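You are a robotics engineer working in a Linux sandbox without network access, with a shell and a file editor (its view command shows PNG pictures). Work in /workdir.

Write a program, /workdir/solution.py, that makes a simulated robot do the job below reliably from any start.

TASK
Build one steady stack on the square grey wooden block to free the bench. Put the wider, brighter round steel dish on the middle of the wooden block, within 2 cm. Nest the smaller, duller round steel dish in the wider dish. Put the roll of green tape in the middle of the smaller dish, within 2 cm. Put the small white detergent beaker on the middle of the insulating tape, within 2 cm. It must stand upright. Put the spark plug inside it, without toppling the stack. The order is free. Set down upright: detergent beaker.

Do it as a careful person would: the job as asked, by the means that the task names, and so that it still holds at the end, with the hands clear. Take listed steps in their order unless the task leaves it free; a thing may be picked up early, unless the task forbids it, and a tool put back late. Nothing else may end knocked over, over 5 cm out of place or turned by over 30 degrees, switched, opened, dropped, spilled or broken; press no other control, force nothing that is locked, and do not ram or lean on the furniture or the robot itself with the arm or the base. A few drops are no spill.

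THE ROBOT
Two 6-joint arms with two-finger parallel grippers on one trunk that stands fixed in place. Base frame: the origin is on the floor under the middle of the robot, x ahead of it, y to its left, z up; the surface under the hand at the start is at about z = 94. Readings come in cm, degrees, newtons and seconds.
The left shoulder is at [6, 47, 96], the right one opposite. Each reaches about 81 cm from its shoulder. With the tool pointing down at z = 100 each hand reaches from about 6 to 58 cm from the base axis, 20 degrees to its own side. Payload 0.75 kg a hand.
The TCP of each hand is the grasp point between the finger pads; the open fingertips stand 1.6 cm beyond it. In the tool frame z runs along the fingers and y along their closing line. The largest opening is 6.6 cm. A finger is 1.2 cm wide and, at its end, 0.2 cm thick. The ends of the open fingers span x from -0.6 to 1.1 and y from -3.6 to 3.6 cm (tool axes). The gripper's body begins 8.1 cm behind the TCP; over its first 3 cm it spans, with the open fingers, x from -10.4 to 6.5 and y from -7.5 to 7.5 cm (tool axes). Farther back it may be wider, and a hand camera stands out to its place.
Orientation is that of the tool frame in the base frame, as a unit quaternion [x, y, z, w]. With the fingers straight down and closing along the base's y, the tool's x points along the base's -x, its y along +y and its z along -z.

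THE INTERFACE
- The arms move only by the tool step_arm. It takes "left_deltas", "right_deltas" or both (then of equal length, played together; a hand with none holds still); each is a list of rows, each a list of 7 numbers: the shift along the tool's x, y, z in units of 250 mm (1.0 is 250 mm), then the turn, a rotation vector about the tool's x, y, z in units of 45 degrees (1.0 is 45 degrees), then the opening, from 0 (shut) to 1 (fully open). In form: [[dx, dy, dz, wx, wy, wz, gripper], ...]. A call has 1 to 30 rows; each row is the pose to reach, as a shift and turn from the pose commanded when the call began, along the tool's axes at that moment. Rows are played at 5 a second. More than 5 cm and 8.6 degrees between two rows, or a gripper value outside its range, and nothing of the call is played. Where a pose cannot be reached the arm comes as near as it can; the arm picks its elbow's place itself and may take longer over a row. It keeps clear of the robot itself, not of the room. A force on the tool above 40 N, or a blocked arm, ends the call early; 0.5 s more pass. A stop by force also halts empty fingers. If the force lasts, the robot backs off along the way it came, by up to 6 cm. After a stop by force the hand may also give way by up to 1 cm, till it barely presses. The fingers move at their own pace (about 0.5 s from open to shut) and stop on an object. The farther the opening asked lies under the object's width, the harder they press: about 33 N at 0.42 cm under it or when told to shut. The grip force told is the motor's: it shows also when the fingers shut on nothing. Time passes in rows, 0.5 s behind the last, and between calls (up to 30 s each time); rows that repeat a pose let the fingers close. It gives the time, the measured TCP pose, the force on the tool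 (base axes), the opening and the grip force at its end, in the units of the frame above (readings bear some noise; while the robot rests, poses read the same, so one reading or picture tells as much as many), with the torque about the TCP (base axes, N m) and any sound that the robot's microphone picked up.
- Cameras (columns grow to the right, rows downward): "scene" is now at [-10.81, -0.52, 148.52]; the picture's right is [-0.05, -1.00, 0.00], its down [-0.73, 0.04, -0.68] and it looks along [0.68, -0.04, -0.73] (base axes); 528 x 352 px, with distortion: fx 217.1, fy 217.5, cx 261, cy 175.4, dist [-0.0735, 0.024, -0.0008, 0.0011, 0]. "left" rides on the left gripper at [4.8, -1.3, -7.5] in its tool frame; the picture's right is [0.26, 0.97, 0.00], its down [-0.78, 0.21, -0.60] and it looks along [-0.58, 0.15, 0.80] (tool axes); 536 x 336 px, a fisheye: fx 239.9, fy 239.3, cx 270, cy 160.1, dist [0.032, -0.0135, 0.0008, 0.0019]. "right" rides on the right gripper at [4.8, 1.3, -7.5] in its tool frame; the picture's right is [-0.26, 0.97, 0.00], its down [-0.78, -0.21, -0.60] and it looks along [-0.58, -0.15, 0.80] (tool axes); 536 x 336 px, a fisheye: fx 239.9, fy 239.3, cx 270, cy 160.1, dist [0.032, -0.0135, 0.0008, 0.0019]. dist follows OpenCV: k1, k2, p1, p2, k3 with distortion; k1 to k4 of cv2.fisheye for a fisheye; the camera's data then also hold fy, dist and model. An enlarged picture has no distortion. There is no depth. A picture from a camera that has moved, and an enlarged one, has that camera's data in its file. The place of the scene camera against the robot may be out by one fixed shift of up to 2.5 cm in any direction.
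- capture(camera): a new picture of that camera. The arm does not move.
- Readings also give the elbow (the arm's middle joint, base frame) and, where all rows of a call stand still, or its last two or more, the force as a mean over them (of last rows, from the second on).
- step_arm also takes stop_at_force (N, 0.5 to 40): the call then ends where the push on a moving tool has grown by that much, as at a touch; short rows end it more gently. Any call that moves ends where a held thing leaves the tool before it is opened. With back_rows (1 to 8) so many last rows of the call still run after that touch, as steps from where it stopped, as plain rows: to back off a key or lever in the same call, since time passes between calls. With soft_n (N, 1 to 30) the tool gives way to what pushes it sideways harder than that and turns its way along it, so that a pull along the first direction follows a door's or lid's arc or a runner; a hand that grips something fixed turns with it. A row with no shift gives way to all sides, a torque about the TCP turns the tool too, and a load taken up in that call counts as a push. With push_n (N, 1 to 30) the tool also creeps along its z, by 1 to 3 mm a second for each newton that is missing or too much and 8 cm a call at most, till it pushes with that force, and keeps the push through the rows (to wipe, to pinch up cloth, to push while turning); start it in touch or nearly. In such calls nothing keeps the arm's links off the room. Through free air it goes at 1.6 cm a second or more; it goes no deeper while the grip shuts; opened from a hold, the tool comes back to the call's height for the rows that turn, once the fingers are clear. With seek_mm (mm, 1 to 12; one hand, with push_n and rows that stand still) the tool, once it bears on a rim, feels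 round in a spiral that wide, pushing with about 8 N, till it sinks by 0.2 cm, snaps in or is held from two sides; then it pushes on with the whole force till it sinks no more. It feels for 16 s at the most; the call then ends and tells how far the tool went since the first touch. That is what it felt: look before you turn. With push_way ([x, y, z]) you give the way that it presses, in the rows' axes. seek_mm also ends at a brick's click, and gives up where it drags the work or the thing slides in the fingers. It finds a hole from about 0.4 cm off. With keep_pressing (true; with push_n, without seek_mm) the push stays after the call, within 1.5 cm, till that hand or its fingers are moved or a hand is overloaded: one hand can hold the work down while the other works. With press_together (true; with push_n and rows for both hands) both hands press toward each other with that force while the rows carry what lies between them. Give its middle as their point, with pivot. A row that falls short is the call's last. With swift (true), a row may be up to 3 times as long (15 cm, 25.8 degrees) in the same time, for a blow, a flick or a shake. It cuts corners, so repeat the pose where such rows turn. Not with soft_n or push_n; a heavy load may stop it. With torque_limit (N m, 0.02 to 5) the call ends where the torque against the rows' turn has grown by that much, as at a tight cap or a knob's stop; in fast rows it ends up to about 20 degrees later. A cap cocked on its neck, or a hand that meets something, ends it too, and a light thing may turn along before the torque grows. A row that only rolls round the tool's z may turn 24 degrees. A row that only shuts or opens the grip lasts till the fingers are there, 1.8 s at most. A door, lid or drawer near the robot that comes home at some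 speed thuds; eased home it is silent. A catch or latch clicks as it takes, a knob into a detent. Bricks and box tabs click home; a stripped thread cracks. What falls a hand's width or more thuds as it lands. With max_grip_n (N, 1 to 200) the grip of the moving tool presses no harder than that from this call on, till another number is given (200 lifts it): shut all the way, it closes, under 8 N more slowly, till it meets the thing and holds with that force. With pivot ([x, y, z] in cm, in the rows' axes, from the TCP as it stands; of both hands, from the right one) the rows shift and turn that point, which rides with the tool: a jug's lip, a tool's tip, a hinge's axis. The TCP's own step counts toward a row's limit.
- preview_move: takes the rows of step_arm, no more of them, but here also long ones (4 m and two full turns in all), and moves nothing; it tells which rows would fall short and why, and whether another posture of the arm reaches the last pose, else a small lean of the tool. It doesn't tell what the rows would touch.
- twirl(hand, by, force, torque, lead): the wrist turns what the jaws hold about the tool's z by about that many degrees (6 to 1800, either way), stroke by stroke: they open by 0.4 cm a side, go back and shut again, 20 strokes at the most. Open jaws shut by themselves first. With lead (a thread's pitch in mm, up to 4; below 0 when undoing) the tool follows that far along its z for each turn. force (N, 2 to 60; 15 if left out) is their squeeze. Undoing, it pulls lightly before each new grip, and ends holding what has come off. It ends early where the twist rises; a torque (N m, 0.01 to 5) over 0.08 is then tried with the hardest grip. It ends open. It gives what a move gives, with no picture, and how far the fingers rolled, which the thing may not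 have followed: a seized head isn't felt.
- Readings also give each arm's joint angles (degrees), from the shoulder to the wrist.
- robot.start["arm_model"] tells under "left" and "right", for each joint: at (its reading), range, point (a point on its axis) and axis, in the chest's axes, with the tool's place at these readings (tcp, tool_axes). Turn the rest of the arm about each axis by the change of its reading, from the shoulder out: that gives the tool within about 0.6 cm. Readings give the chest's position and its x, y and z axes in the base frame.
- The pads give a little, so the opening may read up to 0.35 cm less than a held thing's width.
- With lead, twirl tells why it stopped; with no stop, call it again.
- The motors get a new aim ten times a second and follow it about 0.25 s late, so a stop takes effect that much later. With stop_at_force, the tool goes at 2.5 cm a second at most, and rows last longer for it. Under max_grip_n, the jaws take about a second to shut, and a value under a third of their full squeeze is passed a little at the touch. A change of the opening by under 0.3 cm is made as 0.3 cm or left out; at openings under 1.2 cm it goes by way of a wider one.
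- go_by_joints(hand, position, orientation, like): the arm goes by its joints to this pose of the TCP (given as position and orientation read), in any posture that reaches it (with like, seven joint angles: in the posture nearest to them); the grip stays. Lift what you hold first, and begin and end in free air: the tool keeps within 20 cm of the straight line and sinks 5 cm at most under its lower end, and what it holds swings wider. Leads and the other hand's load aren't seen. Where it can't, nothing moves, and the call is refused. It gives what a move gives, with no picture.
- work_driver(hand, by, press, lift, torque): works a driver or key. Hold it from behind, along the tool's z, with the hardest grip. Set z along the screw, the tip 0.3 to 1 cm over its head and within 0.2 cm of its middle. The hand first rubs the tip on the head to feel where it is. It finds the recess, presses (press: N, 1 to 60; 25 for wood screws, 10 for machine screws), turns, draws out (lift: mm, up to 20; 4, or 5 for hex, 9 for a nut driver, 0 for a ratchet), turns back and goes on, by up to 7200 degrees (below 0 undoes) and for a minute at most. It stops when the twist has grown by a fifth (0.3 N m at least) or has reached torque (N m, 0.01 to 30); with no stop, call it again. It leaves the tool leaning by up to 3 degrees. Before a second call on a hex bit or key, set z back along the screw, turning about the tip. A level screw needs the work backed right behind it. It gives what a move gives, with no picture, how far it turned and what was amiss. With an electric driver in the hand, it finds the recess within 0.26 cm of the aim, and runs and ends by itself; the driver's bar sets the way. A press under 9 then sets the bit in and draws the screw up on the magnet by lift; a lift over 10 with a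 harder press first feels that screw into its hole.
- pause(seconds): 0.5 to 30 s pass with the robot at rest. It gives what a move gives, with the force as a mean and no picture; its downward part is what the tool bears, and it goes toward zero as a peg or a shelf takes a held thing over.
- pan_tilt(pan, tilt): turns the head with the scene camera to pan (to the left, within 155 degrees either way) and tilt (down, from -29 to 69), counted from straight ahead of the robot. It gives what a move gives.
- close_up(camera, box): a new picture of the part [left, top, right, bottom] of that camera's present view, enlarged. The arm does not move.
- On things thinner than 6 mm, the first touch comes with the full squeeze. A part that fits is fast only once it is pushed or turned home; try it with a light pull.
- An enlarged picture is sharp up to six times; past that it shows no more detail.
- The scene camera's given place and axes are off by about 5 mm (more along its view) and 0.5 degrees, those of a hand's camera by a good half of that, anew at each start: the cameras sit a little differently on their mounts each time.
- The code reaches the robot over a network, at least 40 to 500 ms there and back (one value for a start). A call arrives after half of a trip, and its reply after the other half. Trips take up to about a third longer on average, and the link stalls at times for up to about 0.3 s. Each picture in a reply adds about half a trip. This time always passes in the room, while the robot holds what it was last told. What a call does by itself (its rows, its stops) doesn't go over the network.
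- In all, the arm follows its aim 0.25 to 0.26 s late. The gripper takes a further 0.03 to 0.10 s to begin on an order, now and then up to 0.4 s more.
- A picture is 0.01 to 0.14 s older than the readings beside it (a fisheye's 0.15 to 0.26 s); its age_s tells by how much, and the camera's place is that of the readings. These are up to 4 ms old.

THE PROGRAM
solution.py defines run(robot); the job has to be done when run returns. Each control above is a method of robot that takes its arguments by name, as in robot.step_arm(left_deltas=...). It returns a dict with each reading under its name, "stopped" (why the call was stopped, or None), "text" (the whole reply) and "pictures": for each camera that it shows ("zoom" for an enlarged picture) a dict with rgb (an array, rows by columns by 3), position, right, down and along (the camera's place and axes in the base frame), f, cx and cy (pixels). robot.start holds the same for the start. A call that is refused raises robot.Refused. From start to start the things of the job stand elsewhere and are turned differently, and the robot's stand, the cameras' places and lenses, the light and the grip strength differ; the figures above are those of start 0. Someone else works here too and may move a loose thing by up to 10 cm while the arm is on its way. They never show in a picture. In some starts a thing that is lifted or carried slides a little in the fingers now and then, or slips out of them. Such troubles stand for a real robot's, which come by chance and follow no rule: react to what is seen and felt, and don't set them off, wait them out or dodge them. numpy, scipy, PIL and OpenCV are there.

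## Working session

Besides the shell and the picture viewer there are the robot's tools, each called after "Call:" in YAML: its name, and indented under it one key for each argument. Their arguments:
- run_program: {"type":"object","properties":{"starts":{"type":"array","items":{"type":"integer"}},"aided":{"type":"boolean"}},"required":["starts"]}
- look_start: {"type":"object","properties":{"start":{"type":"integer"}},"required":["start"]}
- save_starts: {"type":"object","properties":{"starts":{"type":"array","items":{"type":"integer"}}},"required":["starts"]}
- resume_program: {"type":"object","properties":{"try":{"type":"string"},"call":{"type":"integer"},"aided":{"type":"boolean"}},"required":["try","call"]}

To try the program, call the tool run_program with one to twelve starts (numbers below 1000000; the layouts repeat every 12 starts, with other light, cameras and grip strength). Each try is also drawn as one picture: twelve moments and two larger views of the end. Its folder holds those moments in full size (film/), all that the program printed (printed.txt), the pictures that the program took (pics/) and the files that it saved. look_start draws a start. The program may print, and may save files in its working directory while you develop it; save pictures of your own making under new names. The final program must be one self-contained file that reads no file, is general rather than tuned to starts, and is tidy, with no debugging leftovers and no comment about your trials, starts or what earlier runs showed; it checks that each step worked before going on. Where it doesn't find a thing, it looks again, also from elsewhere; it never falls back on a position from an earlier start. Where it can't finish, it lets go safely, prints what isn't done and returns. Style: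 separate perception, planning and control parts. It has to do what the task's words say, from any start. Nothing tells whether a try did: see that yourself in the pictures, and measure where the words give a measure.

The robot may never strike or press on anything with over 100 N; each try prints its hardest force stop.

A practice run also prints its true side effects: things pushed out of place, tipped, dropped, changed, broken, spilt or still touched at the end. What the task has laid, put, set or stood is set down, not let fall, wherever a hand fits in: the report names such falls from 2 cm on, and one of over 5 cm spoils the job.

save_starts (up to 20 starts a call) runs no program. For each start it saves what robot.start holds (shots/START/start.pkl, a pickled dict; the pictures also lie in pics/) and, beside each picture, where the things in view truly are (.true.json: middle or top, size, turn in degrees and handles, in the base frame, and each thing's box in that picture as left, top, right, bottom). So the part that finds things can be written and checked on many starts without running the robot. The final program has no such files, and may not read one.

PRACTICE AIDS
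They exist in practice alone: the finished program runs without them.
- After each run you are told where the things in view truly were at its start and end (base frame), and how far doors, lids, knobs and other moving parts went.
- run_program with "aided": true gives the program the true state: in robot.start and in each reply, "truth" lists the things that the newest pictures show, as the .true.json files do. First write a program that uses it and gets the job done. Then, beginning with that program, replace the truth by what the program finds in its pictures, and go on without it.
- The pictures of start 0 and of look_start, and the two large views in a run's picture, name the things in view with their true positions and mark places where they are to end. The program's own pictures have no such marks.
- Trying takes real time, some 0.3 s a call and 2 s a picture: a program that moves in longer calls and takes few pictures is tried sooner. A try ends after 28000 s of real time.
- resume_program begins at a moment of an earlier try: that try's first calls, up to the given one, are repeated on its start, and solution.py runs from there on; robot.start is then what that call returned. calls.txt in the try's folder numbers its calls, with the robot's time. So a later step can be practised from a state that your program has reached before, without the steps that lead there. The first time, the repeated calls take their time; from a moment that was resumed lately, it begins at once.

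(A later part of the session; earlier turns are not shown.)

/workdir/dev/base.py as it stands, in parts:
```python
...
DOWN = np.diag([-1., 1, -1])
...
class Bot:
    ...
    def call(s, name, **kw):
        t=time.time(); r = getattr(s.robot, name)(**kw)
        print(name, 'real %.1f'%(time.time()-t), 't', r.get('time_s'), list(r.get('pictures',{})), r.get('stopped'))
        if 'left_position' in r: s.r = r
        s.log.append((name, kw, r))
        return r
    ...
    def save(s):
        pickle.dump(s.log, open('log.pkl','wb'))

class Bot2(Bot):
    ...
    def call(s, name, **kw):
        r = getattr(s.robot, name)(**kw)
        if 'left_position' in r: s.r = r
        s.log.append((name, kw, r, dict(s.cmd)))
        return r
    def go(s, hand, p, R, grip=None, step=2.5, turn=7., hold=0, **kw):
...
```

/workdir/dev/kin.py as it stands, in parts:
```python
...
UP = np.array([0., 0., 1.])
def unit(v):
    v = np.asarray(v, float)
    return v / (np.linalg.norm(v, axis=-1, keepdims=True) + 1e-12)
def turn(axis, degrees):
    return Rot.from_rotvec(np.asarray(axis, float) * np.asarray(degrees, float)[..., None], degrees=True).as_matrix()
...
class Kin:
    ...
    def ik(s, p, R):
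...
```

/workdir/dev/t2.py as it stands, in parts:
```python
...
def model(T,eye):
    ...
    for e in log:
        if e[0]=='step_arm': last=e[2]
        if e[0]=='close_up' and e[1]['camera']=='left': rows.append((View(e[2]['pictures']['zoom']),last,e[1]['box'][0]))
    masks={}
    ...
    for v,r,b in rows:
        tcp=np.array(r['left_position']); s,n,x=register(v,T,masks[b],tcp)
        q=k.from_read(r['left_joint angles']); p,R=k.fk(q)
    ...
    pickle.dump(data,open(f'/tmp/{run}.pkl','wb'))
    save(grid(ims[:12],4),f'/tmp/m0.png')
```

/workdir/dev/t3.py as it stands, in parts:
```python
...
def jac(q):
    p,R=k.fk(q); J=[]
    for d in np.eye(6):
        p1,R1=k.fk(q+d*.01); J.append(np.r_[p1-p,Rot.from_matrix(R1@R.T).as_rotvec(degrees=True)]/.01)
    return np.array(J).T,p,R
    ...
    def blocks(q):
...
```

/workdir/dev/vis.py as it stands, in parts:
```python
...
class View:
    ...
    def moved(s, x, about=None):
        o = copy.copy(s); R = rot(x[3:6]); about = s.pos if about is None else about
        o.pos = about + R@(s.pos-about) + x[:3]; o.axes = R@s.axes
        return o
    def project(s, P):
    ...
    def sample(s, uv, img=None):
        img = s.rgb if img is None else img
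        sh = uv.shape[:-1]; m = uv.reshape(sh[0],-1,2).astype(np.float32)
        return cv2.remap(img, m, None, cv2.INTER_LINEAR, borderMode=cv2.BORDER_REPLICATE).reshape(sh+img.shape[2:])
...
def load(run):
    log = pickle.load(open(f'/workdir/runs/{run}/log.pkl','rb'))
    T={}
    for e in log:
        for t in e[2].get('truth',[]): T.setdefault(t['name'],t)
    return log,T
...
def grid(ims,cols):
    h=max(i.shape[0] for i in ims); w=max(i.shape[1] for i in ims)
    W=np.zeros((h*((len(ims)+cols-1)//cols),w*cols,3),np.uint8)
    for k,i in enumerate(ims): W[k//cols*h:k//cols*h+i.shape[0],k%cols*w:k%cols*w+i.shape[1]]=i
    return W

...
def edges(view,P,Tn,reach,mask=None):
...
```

```bash
cd /workdir/dev; cat >> t3.py <<'EOF'
print()
for run in ['004_start4','004_start9']:
    D=pickle.load(open(f'/tmp/{run}.pkl','rb'))
    A=[np.hstack([blocks(q)[c] for c in ('joint','toolT')])*W[:,None] for q,*_ in D]; y=[x*W for _,x,*_ in D]
    a=np.vstack(A); th=np.linalg.solve(a.T@a+np.eye(a.shape[1])*.1,a.T@np.concatenate(y))
    prev=None
    for (q,x,s,n,r),Ai,yi in zip(D,A,y):
        J,p,R=jac(q); res=(yi-Ai@th)/W
        tau=J[:3].T@np.array(r['left_force'])*180/np.pi/100+J[3:].T@np.array(r['left_moment'])
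        Az=turn([0,0,1],q[0])
        print(q.round(0),'res',Az.T@res[:3],Az.T@res[3:],'tau',tau,'toolz',Az.T@R[:,2])
EOF
python3 t3.py | tail -33
```

```text
[-40.  29.  48.  10.  95.  -2.] res [-0.36 -0.08  0.1 ] [ 0.42 -1.2   0.2 ] tau [ 0.73  2.39  6.12 -0.18  4.22  0.  ] toolz [ 0.15  0.18 -0.97]
[-43.  41.  31.  16. 107. -46.] res [-0.2  -0.05  0.  ] [ 0.44 -0.96 -0.5 ] tau [ 1.83  3.65  6.95 -0.26  5.36  0.06] toolz [ 0.01  0.27 -0.96]
[-41.  19.  69.   2.  77.  18.] res [-0.07 -0.12  0.08] [ 0.19 -0.12 -0.13] tau [-0.33 -0.9  -5.71  0.05 -3.79 -0.02] toolz [ 0.26  0.04 -0.96]
[-38.  23.  55.   5.  95. -82.] res [ 0.01 -0.17 -0.17] [ 1.47 -0.16 -0.44] tau [0.52 2.4  6.4  0.02 3.92 0.02] toolz [ 0.12  0.09 -0.99]
[-37.  24.  58.   1.  75.  23.] res [0.5  0.18 0.07] [-0.87  1.9  -0.23] tau [-0.35  0.5   3.6  -0.08  2.89 -0.02] toolz [ 0.4   0.01 -0.92]
[-38.  40.  35.   1.  98.  60.] res [-0.    0.19 -0.16] [-1.57  0.18 -0.06] tau [0.45 3.85 7.45 0.06 5.45 0.01] toolz [ 0.11  0.01 -0.99]
[ -40.   22.   63.   -7.   86. -102.] res [-0.12  0.06  0.02] [-0.01 -0.27 -0.34] tau [ 0.89 -1.26 -6.04 -0.   -4.04  0.01] toolz [ 0.17 -0.11 -0.98]
[-40.  42.  30.   6.  98.  56.] res [-0.08  0.2  -0.06] [-1.56 -0.08  0.46] tau [ 0.49  3.68  7.2  -0.17  6.11 -0.03] toolz [ 0.17  0.1  -0.98]
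[ -52.   40.   38.   16.  116. -101.] res [-0.11  0.17 -0.02] [ 0.4  -0.46 -0.81] tau [0.97 0.2  1.93 0.23 1.5  0.02] toolz [-0.25  0.24 -0.94]
[-31.  42.  32. -10. 107.   2.] res [ 0.27 -0.1  -0.07] [0.18 1.09 0.2 ] tau [-0.77  3.19  6.91  0.31  5.45 -0.02] toolz [-0.01 -0.16 -0.99]
[-38.  43.  28.  -5. 109.  39.] res [ 0.07 -0.02 -0.08] [-0.5   0.32  0.41] tau [-0.39  3.73  6.56  0.03  4.94  0.01] toolz [-0.02 -0.08 -1.  ]
[-41.  26.  53.  -5. 100. -68.] res [ 0.03  0.   -0.05] [ 0.31 -0.01 -0.53] tau [ 0.67 -1.05 -6.    0.01 -4.3   0.03] toolz [ 0.02 -0.09 -1.  ]
[-38.  28.  56. -12.  75.  13.] res [-0.07 -0.04  0.01] [ 0.15 -0.09  0.41] tau [ 0.01 -2.47 -1.93 -0.11 -0.28  0.02] toolz [ 0.34 -0.19 -0.92]
[-37.  30.  51.  -1.  98. -21.] res [ 0.36 -0.53  0.27] [1.64 1.57 0.5 ] tau [-0.36  2.44  5.75 -0.16  3.5   0.01] toolz [ 0.03 -0.01 -1.  ]
[-29.  24.  62.  -7.  81. -18.] res [-0.34 -0.05  0.12] [ 0.22 -0.99  0.08] tau [ 0.37 -1.44 -6.29 -0.13 -4.27  0.01] toolz [ 0.22 -0.12 -0.97]
[-40.  35.  44.  -3. 113. -56.] res [ 0.06  0.34 -0.01] [-0.89 -0.3  -0.15] tau [ 0.21  1.86  5.78  0.33  3.84 -0.01] toolz [-0.22 -0.05 -0.98]
[-43.  21.  59.  11.  92.  -5.] res [-0.15 -0.2   0.03] [ 0.54 -0.71  0.24] tau [ 1.05  2.15  6.22 -0.24  3.73 -0.05] toolz [ 0.14  0.18 -0.97]
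[-46.  31.  47.  16. 101. -51.] res [0.02 0.03 0.  ] [ 0.33 -0.41 -0.07] tau [ 1.77  2.28  5.91 -0.23  3.88  0.06] toolz [ 0.01  0.27 -0.96]
[-44.  13.  77.   4.  75.  14.] res [-0.06 -0.13  0.  ] [ 0.25  0.3  -0.09] tau [-0.5  -0.44 -5.22  0.04 -3.32 -0.  ] toolz [ 0.26  0.06 -0.96]
[-41.  16.  65.   6.  93. -84.] res [ 0.2   0.04 -0.02] [ 0.57  0.74 -0.06] tau [-0.09  1.75  5.5  -0.21  3.06  0.02] toolz [ 0.11  0.1  -0.99]
[-41.  42.  33.  -3. 109. -70.] res [0.08 0.04 0.13] [ 0.15 -0.22  0.04] tau [-0.34  2.8   6.42  0.16  4.92 -0.05] toolz [-0.09 -0.06 -0.99]
[-40.  18.  68.   2.  72.  20.] res [ 0.28 -0.15 -0.05] [ 0.36  1.67 -0.92] tau [-0.88 -1.53 -6.34 -0.17 -3.96 -0.01] toolz [ 0.38  0.04 -0.93]
[-40.  31.  51.   2.  92.  58.] res [ 0.06  0.21 -0.12] [-1.47 -0.22  0.17] tau [ 0.06  2.3   6.14 -0.17  4.01 -0.  ] toolz [ 0.11  0.03 -0.99]
[ -43.   15.   71.   -6.   83. -105.] res [-0.11 -0.   -0.03] [0.56 0.05 0.02] tau [ 0.89 -0.94 -5.73  0.05 -3.53  0.03] toolz [ 0.18 -0.1  -0.98]
[-43.  32.  46.   7.  92.  53.] res [ 0.13  0.06 -0.09] [-0.55  0.17 -0.13] tau [ 0.6   2.48  6.46 -0.18  4.95 -0.  ] toolz [ 0.17  0.12 -0.98]
[ -55.   32.   50.   15.  112. -106.] res [-0.15  0.14  0.07] [ 0.43 -0.46 -0.51] tau [ 0.35 -1.37 -2.06  0.56 -1.15 -0.03] toolz [-0.26  0.23 -0.94]
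[-33.  32.  48.  -9. 100.   2.] res [-0.06 -0.01  0.05] [-0.39 -0.67  0.19] tau [-1.32  1.96  6.22  0.07  4.23 -0.06] toolz [-0.   -0.16 -0.99]
[-40.  33.  46.  -5. 102.  37.] res [0.2  0.23 0.06] [-1.43  0.42  0.35] tau [ 0.12  1.61  4.45  0.1   3.22 -0.01] toolz [-0.01 -0.08 -1.  ]
[-44.  19.  63.  -5.  96. -71.] res [-0.09  0.06 -0.05] [ 0.17 -0.32  0.01] tau [ 0.58 -0.94 -5.83 -0.   -4.19  0.07] toolz [ 0.03 -0.08 -1.  ]
[-40.  21.  67. -10.  72.  11.] res [-0.07  0.11  0.11] [-0.76  0.62 -0.55] tau [-0.15 -1.88 -0.7  -0.03  0.57 -0.  ] toolz [ 0.35 -0.17 -0.92]
[-40.  22.  62.  -0.  94. -24.] res [-0.14 -0.14 -0.04] [ 0.41 -0.67  0.33] tau [ 0.03  1.88  5.63 -0.05  3.17  0.05] toolz [ 0.03 -0.01 -1.  ]
[-32.  17.  72.  -6.  78. -19.] res [-0.01 -0.3   0.04] [0.96 0.35 0.68] tau [ 0.   -0.54 -5.42 -0.21 -3.59 -0.01] toolz [ 0.23 -0.11 -0.97]
```

```bash
cd /workdir/dev; cat > t4.py <<'EOF'
from t2 import *
for run in ['004_start9']:
    log,T=load(run); D=pickle.load(open(f'/tmp/{run}.pkl','rb'))
    Z=[(View(e[2]['pictures']['zoom']),e[1]['box'][0]) for e in log if e[0]=='close_up' and e[1]['camera']=='left']
    Fi=[View(e[2]['pictures']['left']) for e in log if e[0]=='capture' and e[1]['camera']=='left'][:16]
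    st=np.array([v.rgb.max(2) for v in Fi]); fm=1-cv2.dilate((np.percentile(st,70,axis=0)<56).astype(np.uint8),np.ones((7,7),np.uint8)).astype(np.float32); fm[:70,110:430]=1
    masks={}
    for b in (60,120):
        st=np.array([v.rgb.max(2) for v,bb in Z if bb==b]); 
        masks[b]=1-cv2.dilate((np.percentile(st,70,axis=0)<56).astype(np.uint8),np.ones((9,9),np.uint8)).astype(np.float32); masks[b][:230]=1
    for (z,b),f_,(q,x0,s,n,r) in zip(Z,Fi,D):
        tcp=np.array(r['left_position']); out=[]
        for v,mask in ((z,masks[b]),(f_,fm)):
            x=x0.copy(); P,Tn=model(T,v.pos)
            for reach in [3,2,2,2]:
                w=v.moved(x,tcp); e,n,wt,ok=edges(w,P,Tn,reach,mask)
                for it in range(3):
                    f=lambda x:((v.moved(x,tcp).project(P)-e)*n).sum(1)
                    r0=f(x); J=np.stack([(f(x+d*1e-3)-r0)/1e-3 for d in np.eye(6)],1)
                    W=wt/(1+(r0/(reach*.3))**2); H=J.T@(J*W[:,None])
                    x=x-np.linalg.solve(H+1e-3*np.eye(6),J.T@(W*r0))
            out+=[x,round(float(np.sqrt((W*r0**2).sum()/W.sum())),2),np.sqrt(np.diag(np.linalg.inv(H)))[3:]*.3]
        print(*out)
EOF
python3 t4.py
```

```text
[ 0.13 -0.13 -0.06  2.18 -0.51 -2.86] 0.42 [0.06 0.06 0.03] [ 0.19  0.18  0.12  1.47 -0.07 -3.68] 0.41 [0.05 0.09 0.07]
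[ 0.35 -0.07 -0.08  2.23  0.26 -2.99] 0.4 [0.04 0.04 0.02] [ 0.36  0.07  0.04  1.88  0.43 -3.4 ] 0.37 [0.05 0.05 0.03]
[ 0.23 -0.24 -0.01  2.87 -0.3  -3.51] 0.39 [0.08 0.05 0.03] [ 0.27 -0.26  0.05  3.24 -0.18 -3.62] 0.42 [0.09 0.05 0.05]
[ 0.6  -0.12 -0.01  3.01  0.36 -3.34] 0.35 [0.03 0.03 0.01] [ 0.6  -0.13 -0.07  3.11  0.29 -3.51] 0.36 [0.06 0.08 0.03]
[ 0.31  0.04 -0.15  1.23 -0.06 -3.43] 0.37 [0.02 0.03 0.02] [ 0.34  0.03 -0.21  1.58 -0.05 -3.5 ] 0.4 [0.04 0.03 0.02]
[ 0.45 -0.45 -0.19  4.08  0.58 -4.17] 0.39 [0.07 0.06 0.05] [ 0.62 -0.53 -0.18  4.36  1.1  -3.95] 0.41 [0.06 0.09 0.07]
[ 0.39  0.1  -0.33  0.69  0.9  -3.27] 0.41 [0.03 0.06 0.02] [ 0.37  0.11 -0.31  0.59  0.77 -3.25] 0.43 [0.03 0.05 0.02]
[ 0.35  0.03 -0.11  2.29 -0.92 -3.67] 0.41 [0.04 0.05 0.02] [ 0.34  0.16 -0.15  1.88 -0.94 -3.76] 0.37 [0.03 0.06 0.02]
[ 0.34 -0.08 -0.31  2.01  0.66 -3.29] 0.39 [0.04 0.1  0.02] [ 0.45 -0.09 -0.34  2.03  1.04 -3.36] 0.42 [0.04 0.06 0.03]
[ 0.32  0.15  0.09  1.53  0.35 -3.38] 0.37 [0.02 0.04 0.02] [ 0.37  0.15  0.1   1.64  0.37 -3.4 ] 0.39 [0.03 0.05 0.03]
[ 0.17  0.01 -0.17  0.59 -0.47 -3.51] 0.35 [0.03 0.05 0.02] [ 0.36  0.05 -0.12  0.74  0.16 -3.92] 0.37 [0.06 0.08 0.03]
[ 0.47  0.03 -0.12  0.61  1.3  -3.21] 0.45 [0.03 0.06 0.02] [ 0.41  0.07 -0.18  0.27  0.71 -3.03] 0.38 [0.03 0.05 0.03]
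[ 0.38  0.04 -0.12  1.45 -0.54 -3.63] 0.39 [0.06 0.05 0.02] [ 0.37  0.03 -0.31  2.   -0.87 -3.67] 0.39 [0.06 0.06 0.02]
[ 0.3  -0.06 -0.11  1.92 -0.13 -4.2 ] 0.47 [0.05 0.08 0.06] [ 0.18 -0.02 -0.08  1.63 -0.77 -3.89] 0.4 [0.05 0.07 0.03]
[ 0.18 -0.1  -0.12  1.56 -0.63 -3.25] 0.38 [0.03 0.04 0.02] [ 0.16 -0.14 -0.1   1.73 -0.64 -3.02] 0.42 [0.03 0.04 0.03]
[ 0.25 -0.29 -0.11  2.8  -0.51 -3.22] 0.38 [0.17 0.09 0.05] [ 0.19 -0.2   0.03  2.71 -0.46 -3.26] 0.45 [0.04 0.06 0.03]
```

```bash
cd /workdir; cat dev/kin.py dev/base.py > solution.py; cat >> solution.py <<'EOF'

def run(robot):
    np.set_printoptions(suppress=True, linewidth=200)
    b = Bot2(robot)
    h='left'
    b.call('pan_tilt', pan=10, tilt=35)
    pic = b.call('capture', camera='scene')['pictures']['scene']
    p=np.array([27,4,124.])
    v=unit(p-pic['position']); z=unit(np.cross(v,UP))
    def frame(x): return np.stack([x,np.cross(z,x),z],1)
    for ang,g in [(0,1.),(0,0.),(0,.3),(90,0.),(90,1.),(180,1.),(180,0.)]:
        R=frame(-v)@turn([0,0,1],ang)
        print(b.kin[h].ik(p,R))
        b.go(h,p,R,grip=g,hold=4)
        c=p-3*z
        u, w_ = project(pic, c)[0]; w=60
        b.call('close_up', camera='scene', box=[int(u-w), int(w_-w*2/3), int(u+w), int(w_+w*2/3)])
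    R=turn([0,0,1],-40)@turn([0,1,0],-75)@DOWN
    for h,s in (('left',1),('right',-1)):
        b.go(h,[45,25*s,124],turn([0,0,1],-30*s)@turn([0,1,0],-90)@DOWN)
        for g in [1,.75,.5,.25,0]:
            b.go(h,*b.cmd[h],grip=g,hold=4)
            b.call('close_up', camera=h, box=[120,0,420,220])
        b.call('close_up', camera=h, box=[120,0,420,100])
        b.call('close_up', camera=h, box=[90,0,450,60])
    b.save()
EOF
```

```text
(no output)
```

Call:
run_program:
  starts: [9]
  aided: true

```text
start 9: the program ran to its end; ended at 62 s after 42 calls; force stops 0; side effects: none; picture: runs/005_start9/film.png
truly, at the start (base frame, cm): steel parts dish middle [31.6, -10.4, 96.1], turned 119.0 degrees; wood offcut middle [31.2, 14.2, 96.5], turned 100.0 degrees; oil dish middle [35.6, 39.9, 95.7], turned -26.0 degrees; insulating tape middle [47.0, 19.0, 94.9], turned -90.0 degrees; beaker of detergent middle [45.2, 10.8, 97.8], turned -26.0 degrees; spark plug middle [44.6, 28.6, 95.2], turned -170.0 degrees; plastic water pitcher middle [37.5, -76.5, 103.3], turned 0.0 degrees; cork-lined clutch plate middle [58.0, -44.0, 94.2], turned -60.0 degrees; cork-lined clutch plate middle [59.0, -55.5, 94.2], turned -78.0 degrees; empty clutch basket middle [59.0, -31.5, 96.6], turned -90.0 degrees
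truly, at the end (base frame, cm): steel parts dish middle [31.6, -10.4, 96.1], turned 119.0 degrees; wood offcut middle [31.2, 14.2, 96.5], turned 100.0 degrees; oil dish middle [35.6, 39.9, 95.7], turned -26.0 degrees; insulating tape middle [47.0, 19.0, 94.9], turned -90.0 degrees; beaker of detergent middle [45.2, 10.8, 97.8], turned -26.0 degrees; spark plug middle [44.6, 28.6, 95.2], turned -170.0 degrees; empty clutch basket middle [59.0, -31.5, 96.6], turned -90.0 degrees; oiling brush middle [51.9, -11.5, 94.7], turned 90.0 degrees; steel wash tray middle [62.5, -10.5, 97.7], turned -90.0 degrees; white carrier bag middle [66.8, 13.8, 95.2]; hardwood board middle [68.5, 30.2, 94.6], turned -90.0 degrees; cork-lined clutch plate middle [58.0, -44.0, 94.2], turned -60.0 degrees; red rag middle [70.7, 33.1, 95.7], its own corners [[57.2, 36.9, 95.3], [64.6, 23.8, 95.3], [82.4, 25.3, 95.3], [72.2, 43.0, 95.3]], 54% lying open; tumbler middle [72.5, -34.5, 98.6], turned -90.0 degrees; degreaser spray trigger middle [83.7, -33.1, 116.5], turned to -0.0 degrees (shut 0.0, open 20.0)
truly, parts that move: degreaser spray trigger turns from 0 (shut) to 20 (open) degrees: -0 at the start, -0 to -0 on the way, -0 at the end
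0.1   0.09  0.06] dq [ 0.  -0.2 -0.   0.4  0.1  0.1] F [-0.2, 0.8, 4.3] [0.09, -0.05, 0.09] w 0.0 17.1  
(array([-49.23273499,   1.04270765,  93.91068742, -96.40700021,  37.83548286,  62.09737584]), np.float64(19.230640118163144))
l [ 27.   4. 124.] err [-0.1   0.07  0.02] dq [ 0.  -0.2 -0.   0.6  0.1 -0.1] F [-2.0, 2.3, 2.5] [0.1, -0.07, 0.04] w 6.6 0.0  
(array([-49.23273499,   1.04270765,  93.91068742, -96.40700021,  37.83548286, 152.09737584]), np.float64(19.230640118163144))
l [ 27.   4. 124.] err [-0.07  0.09 -0.06] dq [ 0.  -0.2  0.2  0.5  0.  -0.2] F [1.8, -0.6, 4.8] [0.01, -0.05, -0.07] w 6.6 0.0  
(array([-49.23273499,   1.04270765,  93.91068742, -96.40700021,  37.83548286, 152.09737584]), np.float64(19.230640118163144))
l [ 27.   4. 124.] err [-0.07  0.1  -0.02] dq [ 0.  -0.2  0.2  0.3  0.   0.2] F [2.0, -2.4, 6.8] [0.09, -0.09, -0.03] w 0.0 16.7  
l [ 45  25 124] err [ 0.02 -0.22 -1.15] dq [-0.   0.3  1.   4.7  0.2 -3.9] F [-1.2, 3.4, -7.8] [-0.09, -0.27, -0.13] w 0.0 16.8  
l [ 45.  25. 124.] err [ 0.14 -0.05 -1.1 ] dq [-0.   0.3  0.7  0.6 -0.7 -0.2] F [-0.3, 0.4, -4.5] [0.06, 0.22, 0.07] w 6.6 0.1  
l [ 45.  25. 124.] err [ 0.13 -0.07 -0.99] dq [-0.   0.3  0.7 -0.8 -0.4  1. ] F [-0.1, 1.3, -1.3] [0.27, 0.33, 0.09] w 5.01 0.1  
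l [ 45.  25. 124.] err [ 0.13 -0.06 -1.04] dq [-0.   0.3  0.7 -0.9 -0.5  1. ] F [-1.7, 3.2, -6.7] [-0.11, -0.39, -0.1] w 3.3 0.0  
l [ 45.  25. 124.] err [ 0.14 -0.05 -1.04] dq [-0.   0.3  0.7 -1.3 -0.5  1.5] F [-1.5, 3.1, -3.6] [0.16, 0.08, 0.01] w 1.71 0.0  
l [ 45.  25. 124.] err [ 0.15 -0.04 -1.03] dq [-0.   0.3  0.7 -1.7 -0.5  2.1] F [-1.1, 2.0, -5.7] [0.12, 0.03, 0.01] w 0.0 17.6  
r [ 45 -25 124] err [ 0.02 -0.21  0.02] dq [   0.1   -0.1   -0.1 -169.    -7.9  169.2] F [-0.3, 0.3, 8.0] [-0.12, 0.39, -0.02] w 6.6 0.0  
r [ 45. -25. 124.] err [ 0.05 -0.12 -0.01] dq [   0.1   -0.    -0.1 -169.8   -8.1  169.8] F [0.6, -0.3, 8.6] [-0.32, 0.35, -0.01] w 6.6 0.0  
r [ 45. -25. 124.] err [ 0.04 -0.07  0.  ] dq [   0.1   -0.    -0.1 -172.4   -8.1  172.2] F [-1.5, -0.5, 6.2] [-0.14, 0.39, -0.04] w 5.01 0.0  
r [ 45. -25. 124.] err [0.04 0.   0.03] dq [   0.1    0.1   -0.1 -175.    -8.4  174.9] F [-0.1, 1.0, 7.0] [-0.16, 0.47, -0.06] w 3.3 0.1  
r [ 45. -25. 124.] err [ 0.01  0.03 -0.06] dq [   0.2    0.1   -0.1 -175.1   -8.2  175. ] F [2.5, 0.3, 3.1] [0.17, -0.39, 0.05] w 1.71 0.1  
r [ 45. -25. 124.] err [ 0.03  0.   -0.05] dq [   0.1    0.1   -0.1 -174.9   -8.2  174.7] F [-1.1, 0.0, 5.7] [-0.27, 0.32, -0.08] w 0.0 16.9
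```

```bash
cd /workdir/dev; cat > t5.py <<'EOF'
from vis import *
log,T=load('005_start9')
ims=[];ims2=[]
for e in log:
    if e[0]=='step_arm': last=e[2]
    if e[0]=='close_up' and e[1]['camera']=='scene':
        v=View(e[2]['pictures']['zoom']); p=np.array(last['left_position']); R=Rot.from_quat(last['left_orientation']).as_matrix()
        d=unit(p-v.pos); a=R[:,1] if abs(R[:,1]@d)<.5 else R[:,0]; nm='y' if abs(R[:,1]@d)<.5 else 'x'
        zz,aa=np.meshgrid(np.arange(-13,3,.025),np.arange(-7,7,.025))
        im=v.sample(v.project(p+zz[...,None]*R[:,2]+aa[...,None]*a),v.pic['rgb'])
        im=(255*(im/255.)**.55).astype(np.uint8).copy()
        for z in range(-13,3):
            for y in range(-7,7): cv2.circle(im,((z+13)*40,(y+7)*40),2 if y or z else 5,(255,0,0) if y and z else (0,255,0),-1)
        cv2.putText(im,nm+' down, w=%.1f'%last['left_width'],(5,20),0,.7,(255,255,0),2)
        ims.append(im)
    elif e[0]=='close_up':
        p=e[2]['pictures']['zoom']; print(e[1],p['f'],p['cx'],p['cy'],p['rgb'].shape); ims2.append(cv2.resize(p['rgb'],(400,400)))
g=grid([ims[i] for i in (0,1,2,3,5,6)],3); save(cv2.resize(g,None,fx=.85,fy=.85,interpolation=cv2.INTER_AREA),'/tmp/m0.png')
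save(grid([ims2[i] for i in (0,2,4,5,7,9,11,13)],4),'/tmp/m1.png')
EOF
python3 t5.py
```

```text
{'camera': 'left', 'box': [120, 0, 420, 220]} 311.8 267.8 365.7 (536, 536, 3)
{'camera': 'left', 'box': [120, 0, 420, 220]} 311.8 267.8 365.7 (536, 536, 3)
{'camera': 'left', 'box': [120, 0, 420, 220]} 311.8 267.8 365.7 (536, 536, 3)
{'camera': 'left', 'box': [120, 0, 420, 220]} 311.8 267.8 365.7 (536, 536, 3)
{'camera': 'left', 'box': [120, 0, 420, 220]} 311.8 267.8 365.7 (536, 536, 3)
{'camera': 'left', 'box': [120, 0, 420, 100]} 311.8 267.8 451.1 (536, 536, 3)
{'camera': 'left', 'box': [90, 0, 450, 60]} 238.3 267.8 440.0 (536, 536, 3)
{'camera': 'right', 'box': [120, 0, 420, 220]} 311.8 267.8 365.7 (536, 536, 3)
{'camera': 'right', 'box': [120, 0, 420, 220]} 311.8 267.8 365.7 (536, 536, 3)
{'camera': 'right', 'box': [120, 0, 420, 220]} 311.8 267.8 365.7 (536, 536, 3)
{'camera': 'right', 'box': [120, 0, 420, 220]} 311.8 267.8 365.7 (536, 536, 3)
{'camera': 'right', 'box': [120, 0, 420, 220]} 311.8 267.8 365.7 (536, 536, 3)
{'camera': 'right', 'box': [120, 0, 420, 100]} 311.8 267.8 451.1 (536, 536, 3)
{'camera': 'right', 'box': [90, 0, 450, 60]} 238.3 267.8 440.0 (536, 536, 3)
```

View /tmp/m0.png

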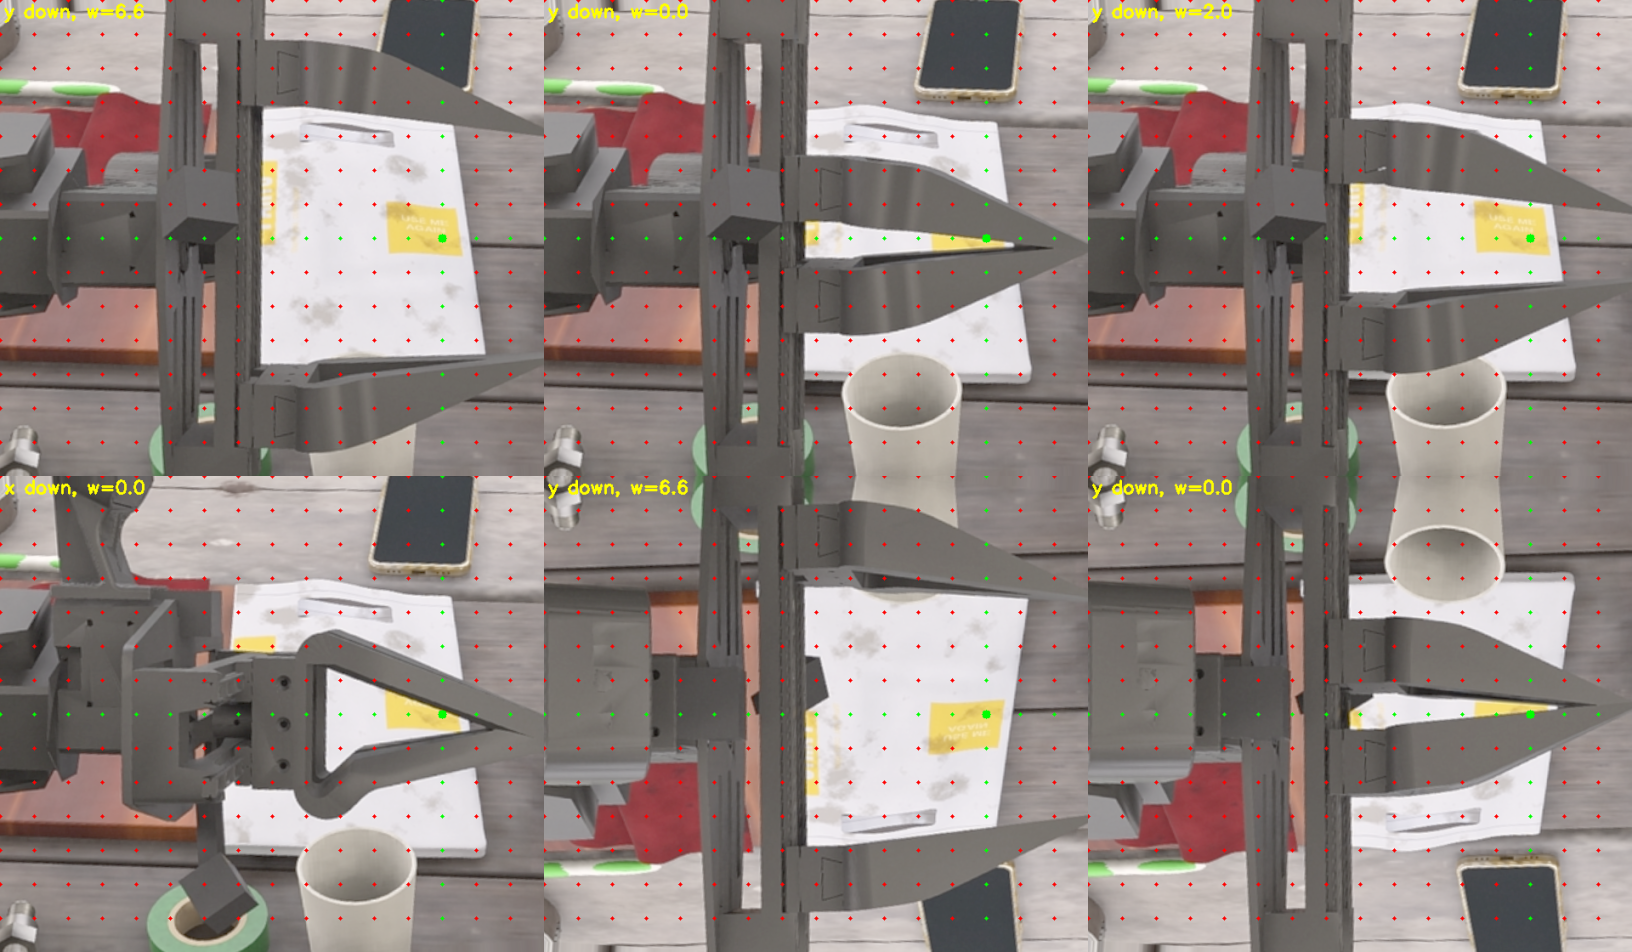

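View /tmp/m1.png

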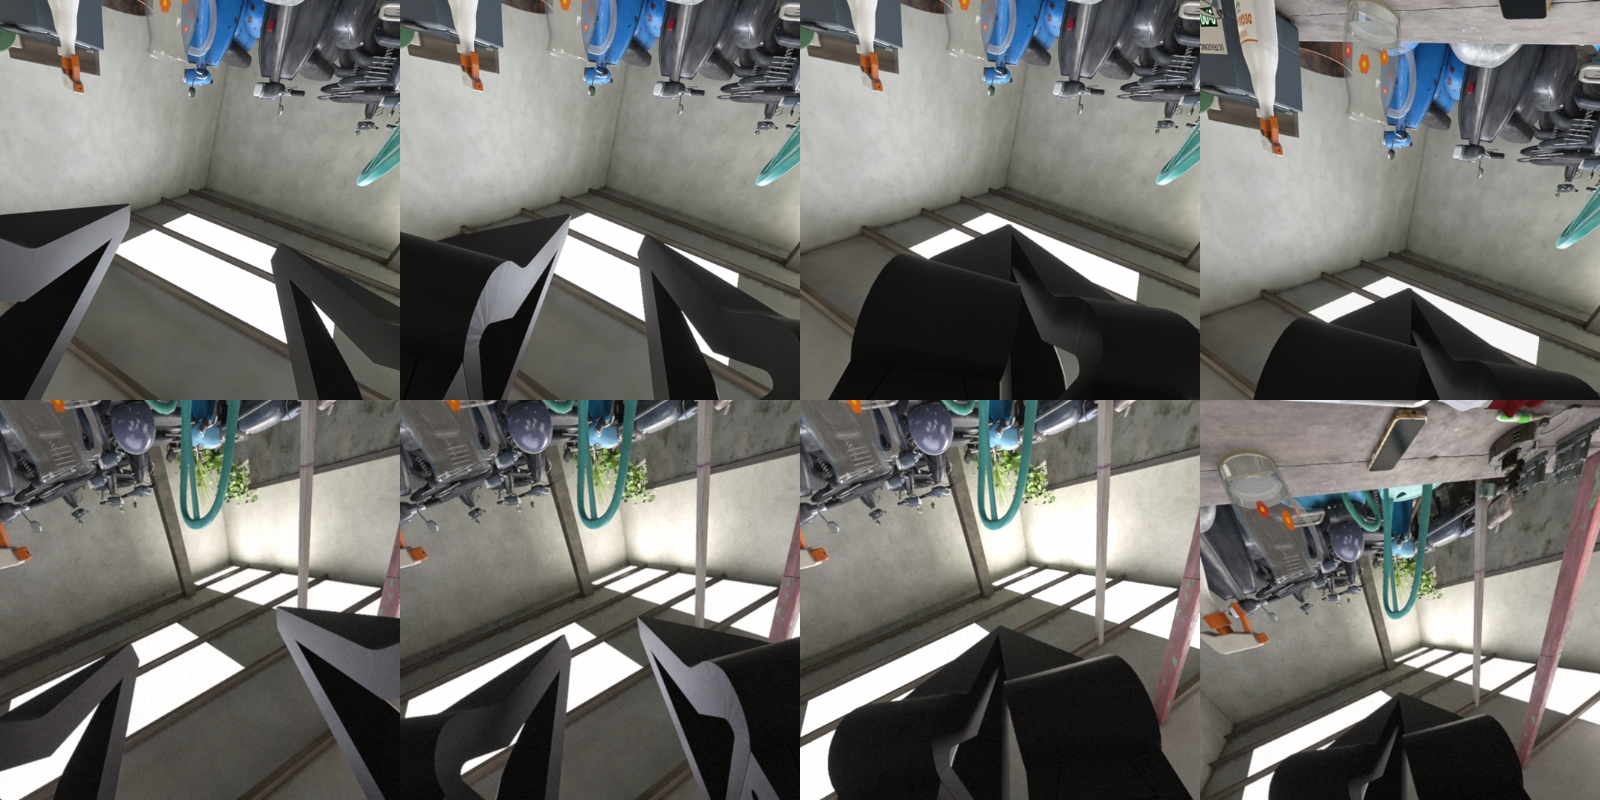

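```bash
cd /workdir; cat dev/kin.py dev/base.py > solution.py; cat >> solution.py <<'EOF'

def run(robot):
    b = Bot2(robot)
    import io, contextlib
    with contextlib.redirect_stdout(io.StringIO()):
        for h,s in (('left',1),('right',-1)):
            if abs(b.cmd[h][0][1]-47*s)>2: b.go(h,[30,47*s,120],DOWN)
    pan=robot.start['head pan, tilt'][0]
    r=b.call('pan_tilt', pan=pan, tilt=42)
    r=b.call('capture', camera='scene'); pic=r['pictures']['scene']
    T = {t['name']: t for t in robot.start['truth']+r['truth']}
    for top in (62,162):
        for left in (0,168,336):
            b.call('close_up', camera='scene', box=[left,top,left+192,top+128])
    for n in ['wood offcut','steel parts dish','oil dish','insulating tape','beaker of detergent','spark plug']:
        u, v = project(pic, np.array(T[n]['centre']))[0]; w=54
        b.call('close_up', camera='scene', box=[int(max(0,u-w)), int(v-w*2/3), int(min(528,u+w)), int(v+w*2/3)])
    b.log.append(('start',{},robot.start,None))
    b.save()
EOF
```

```text
(no output)
```

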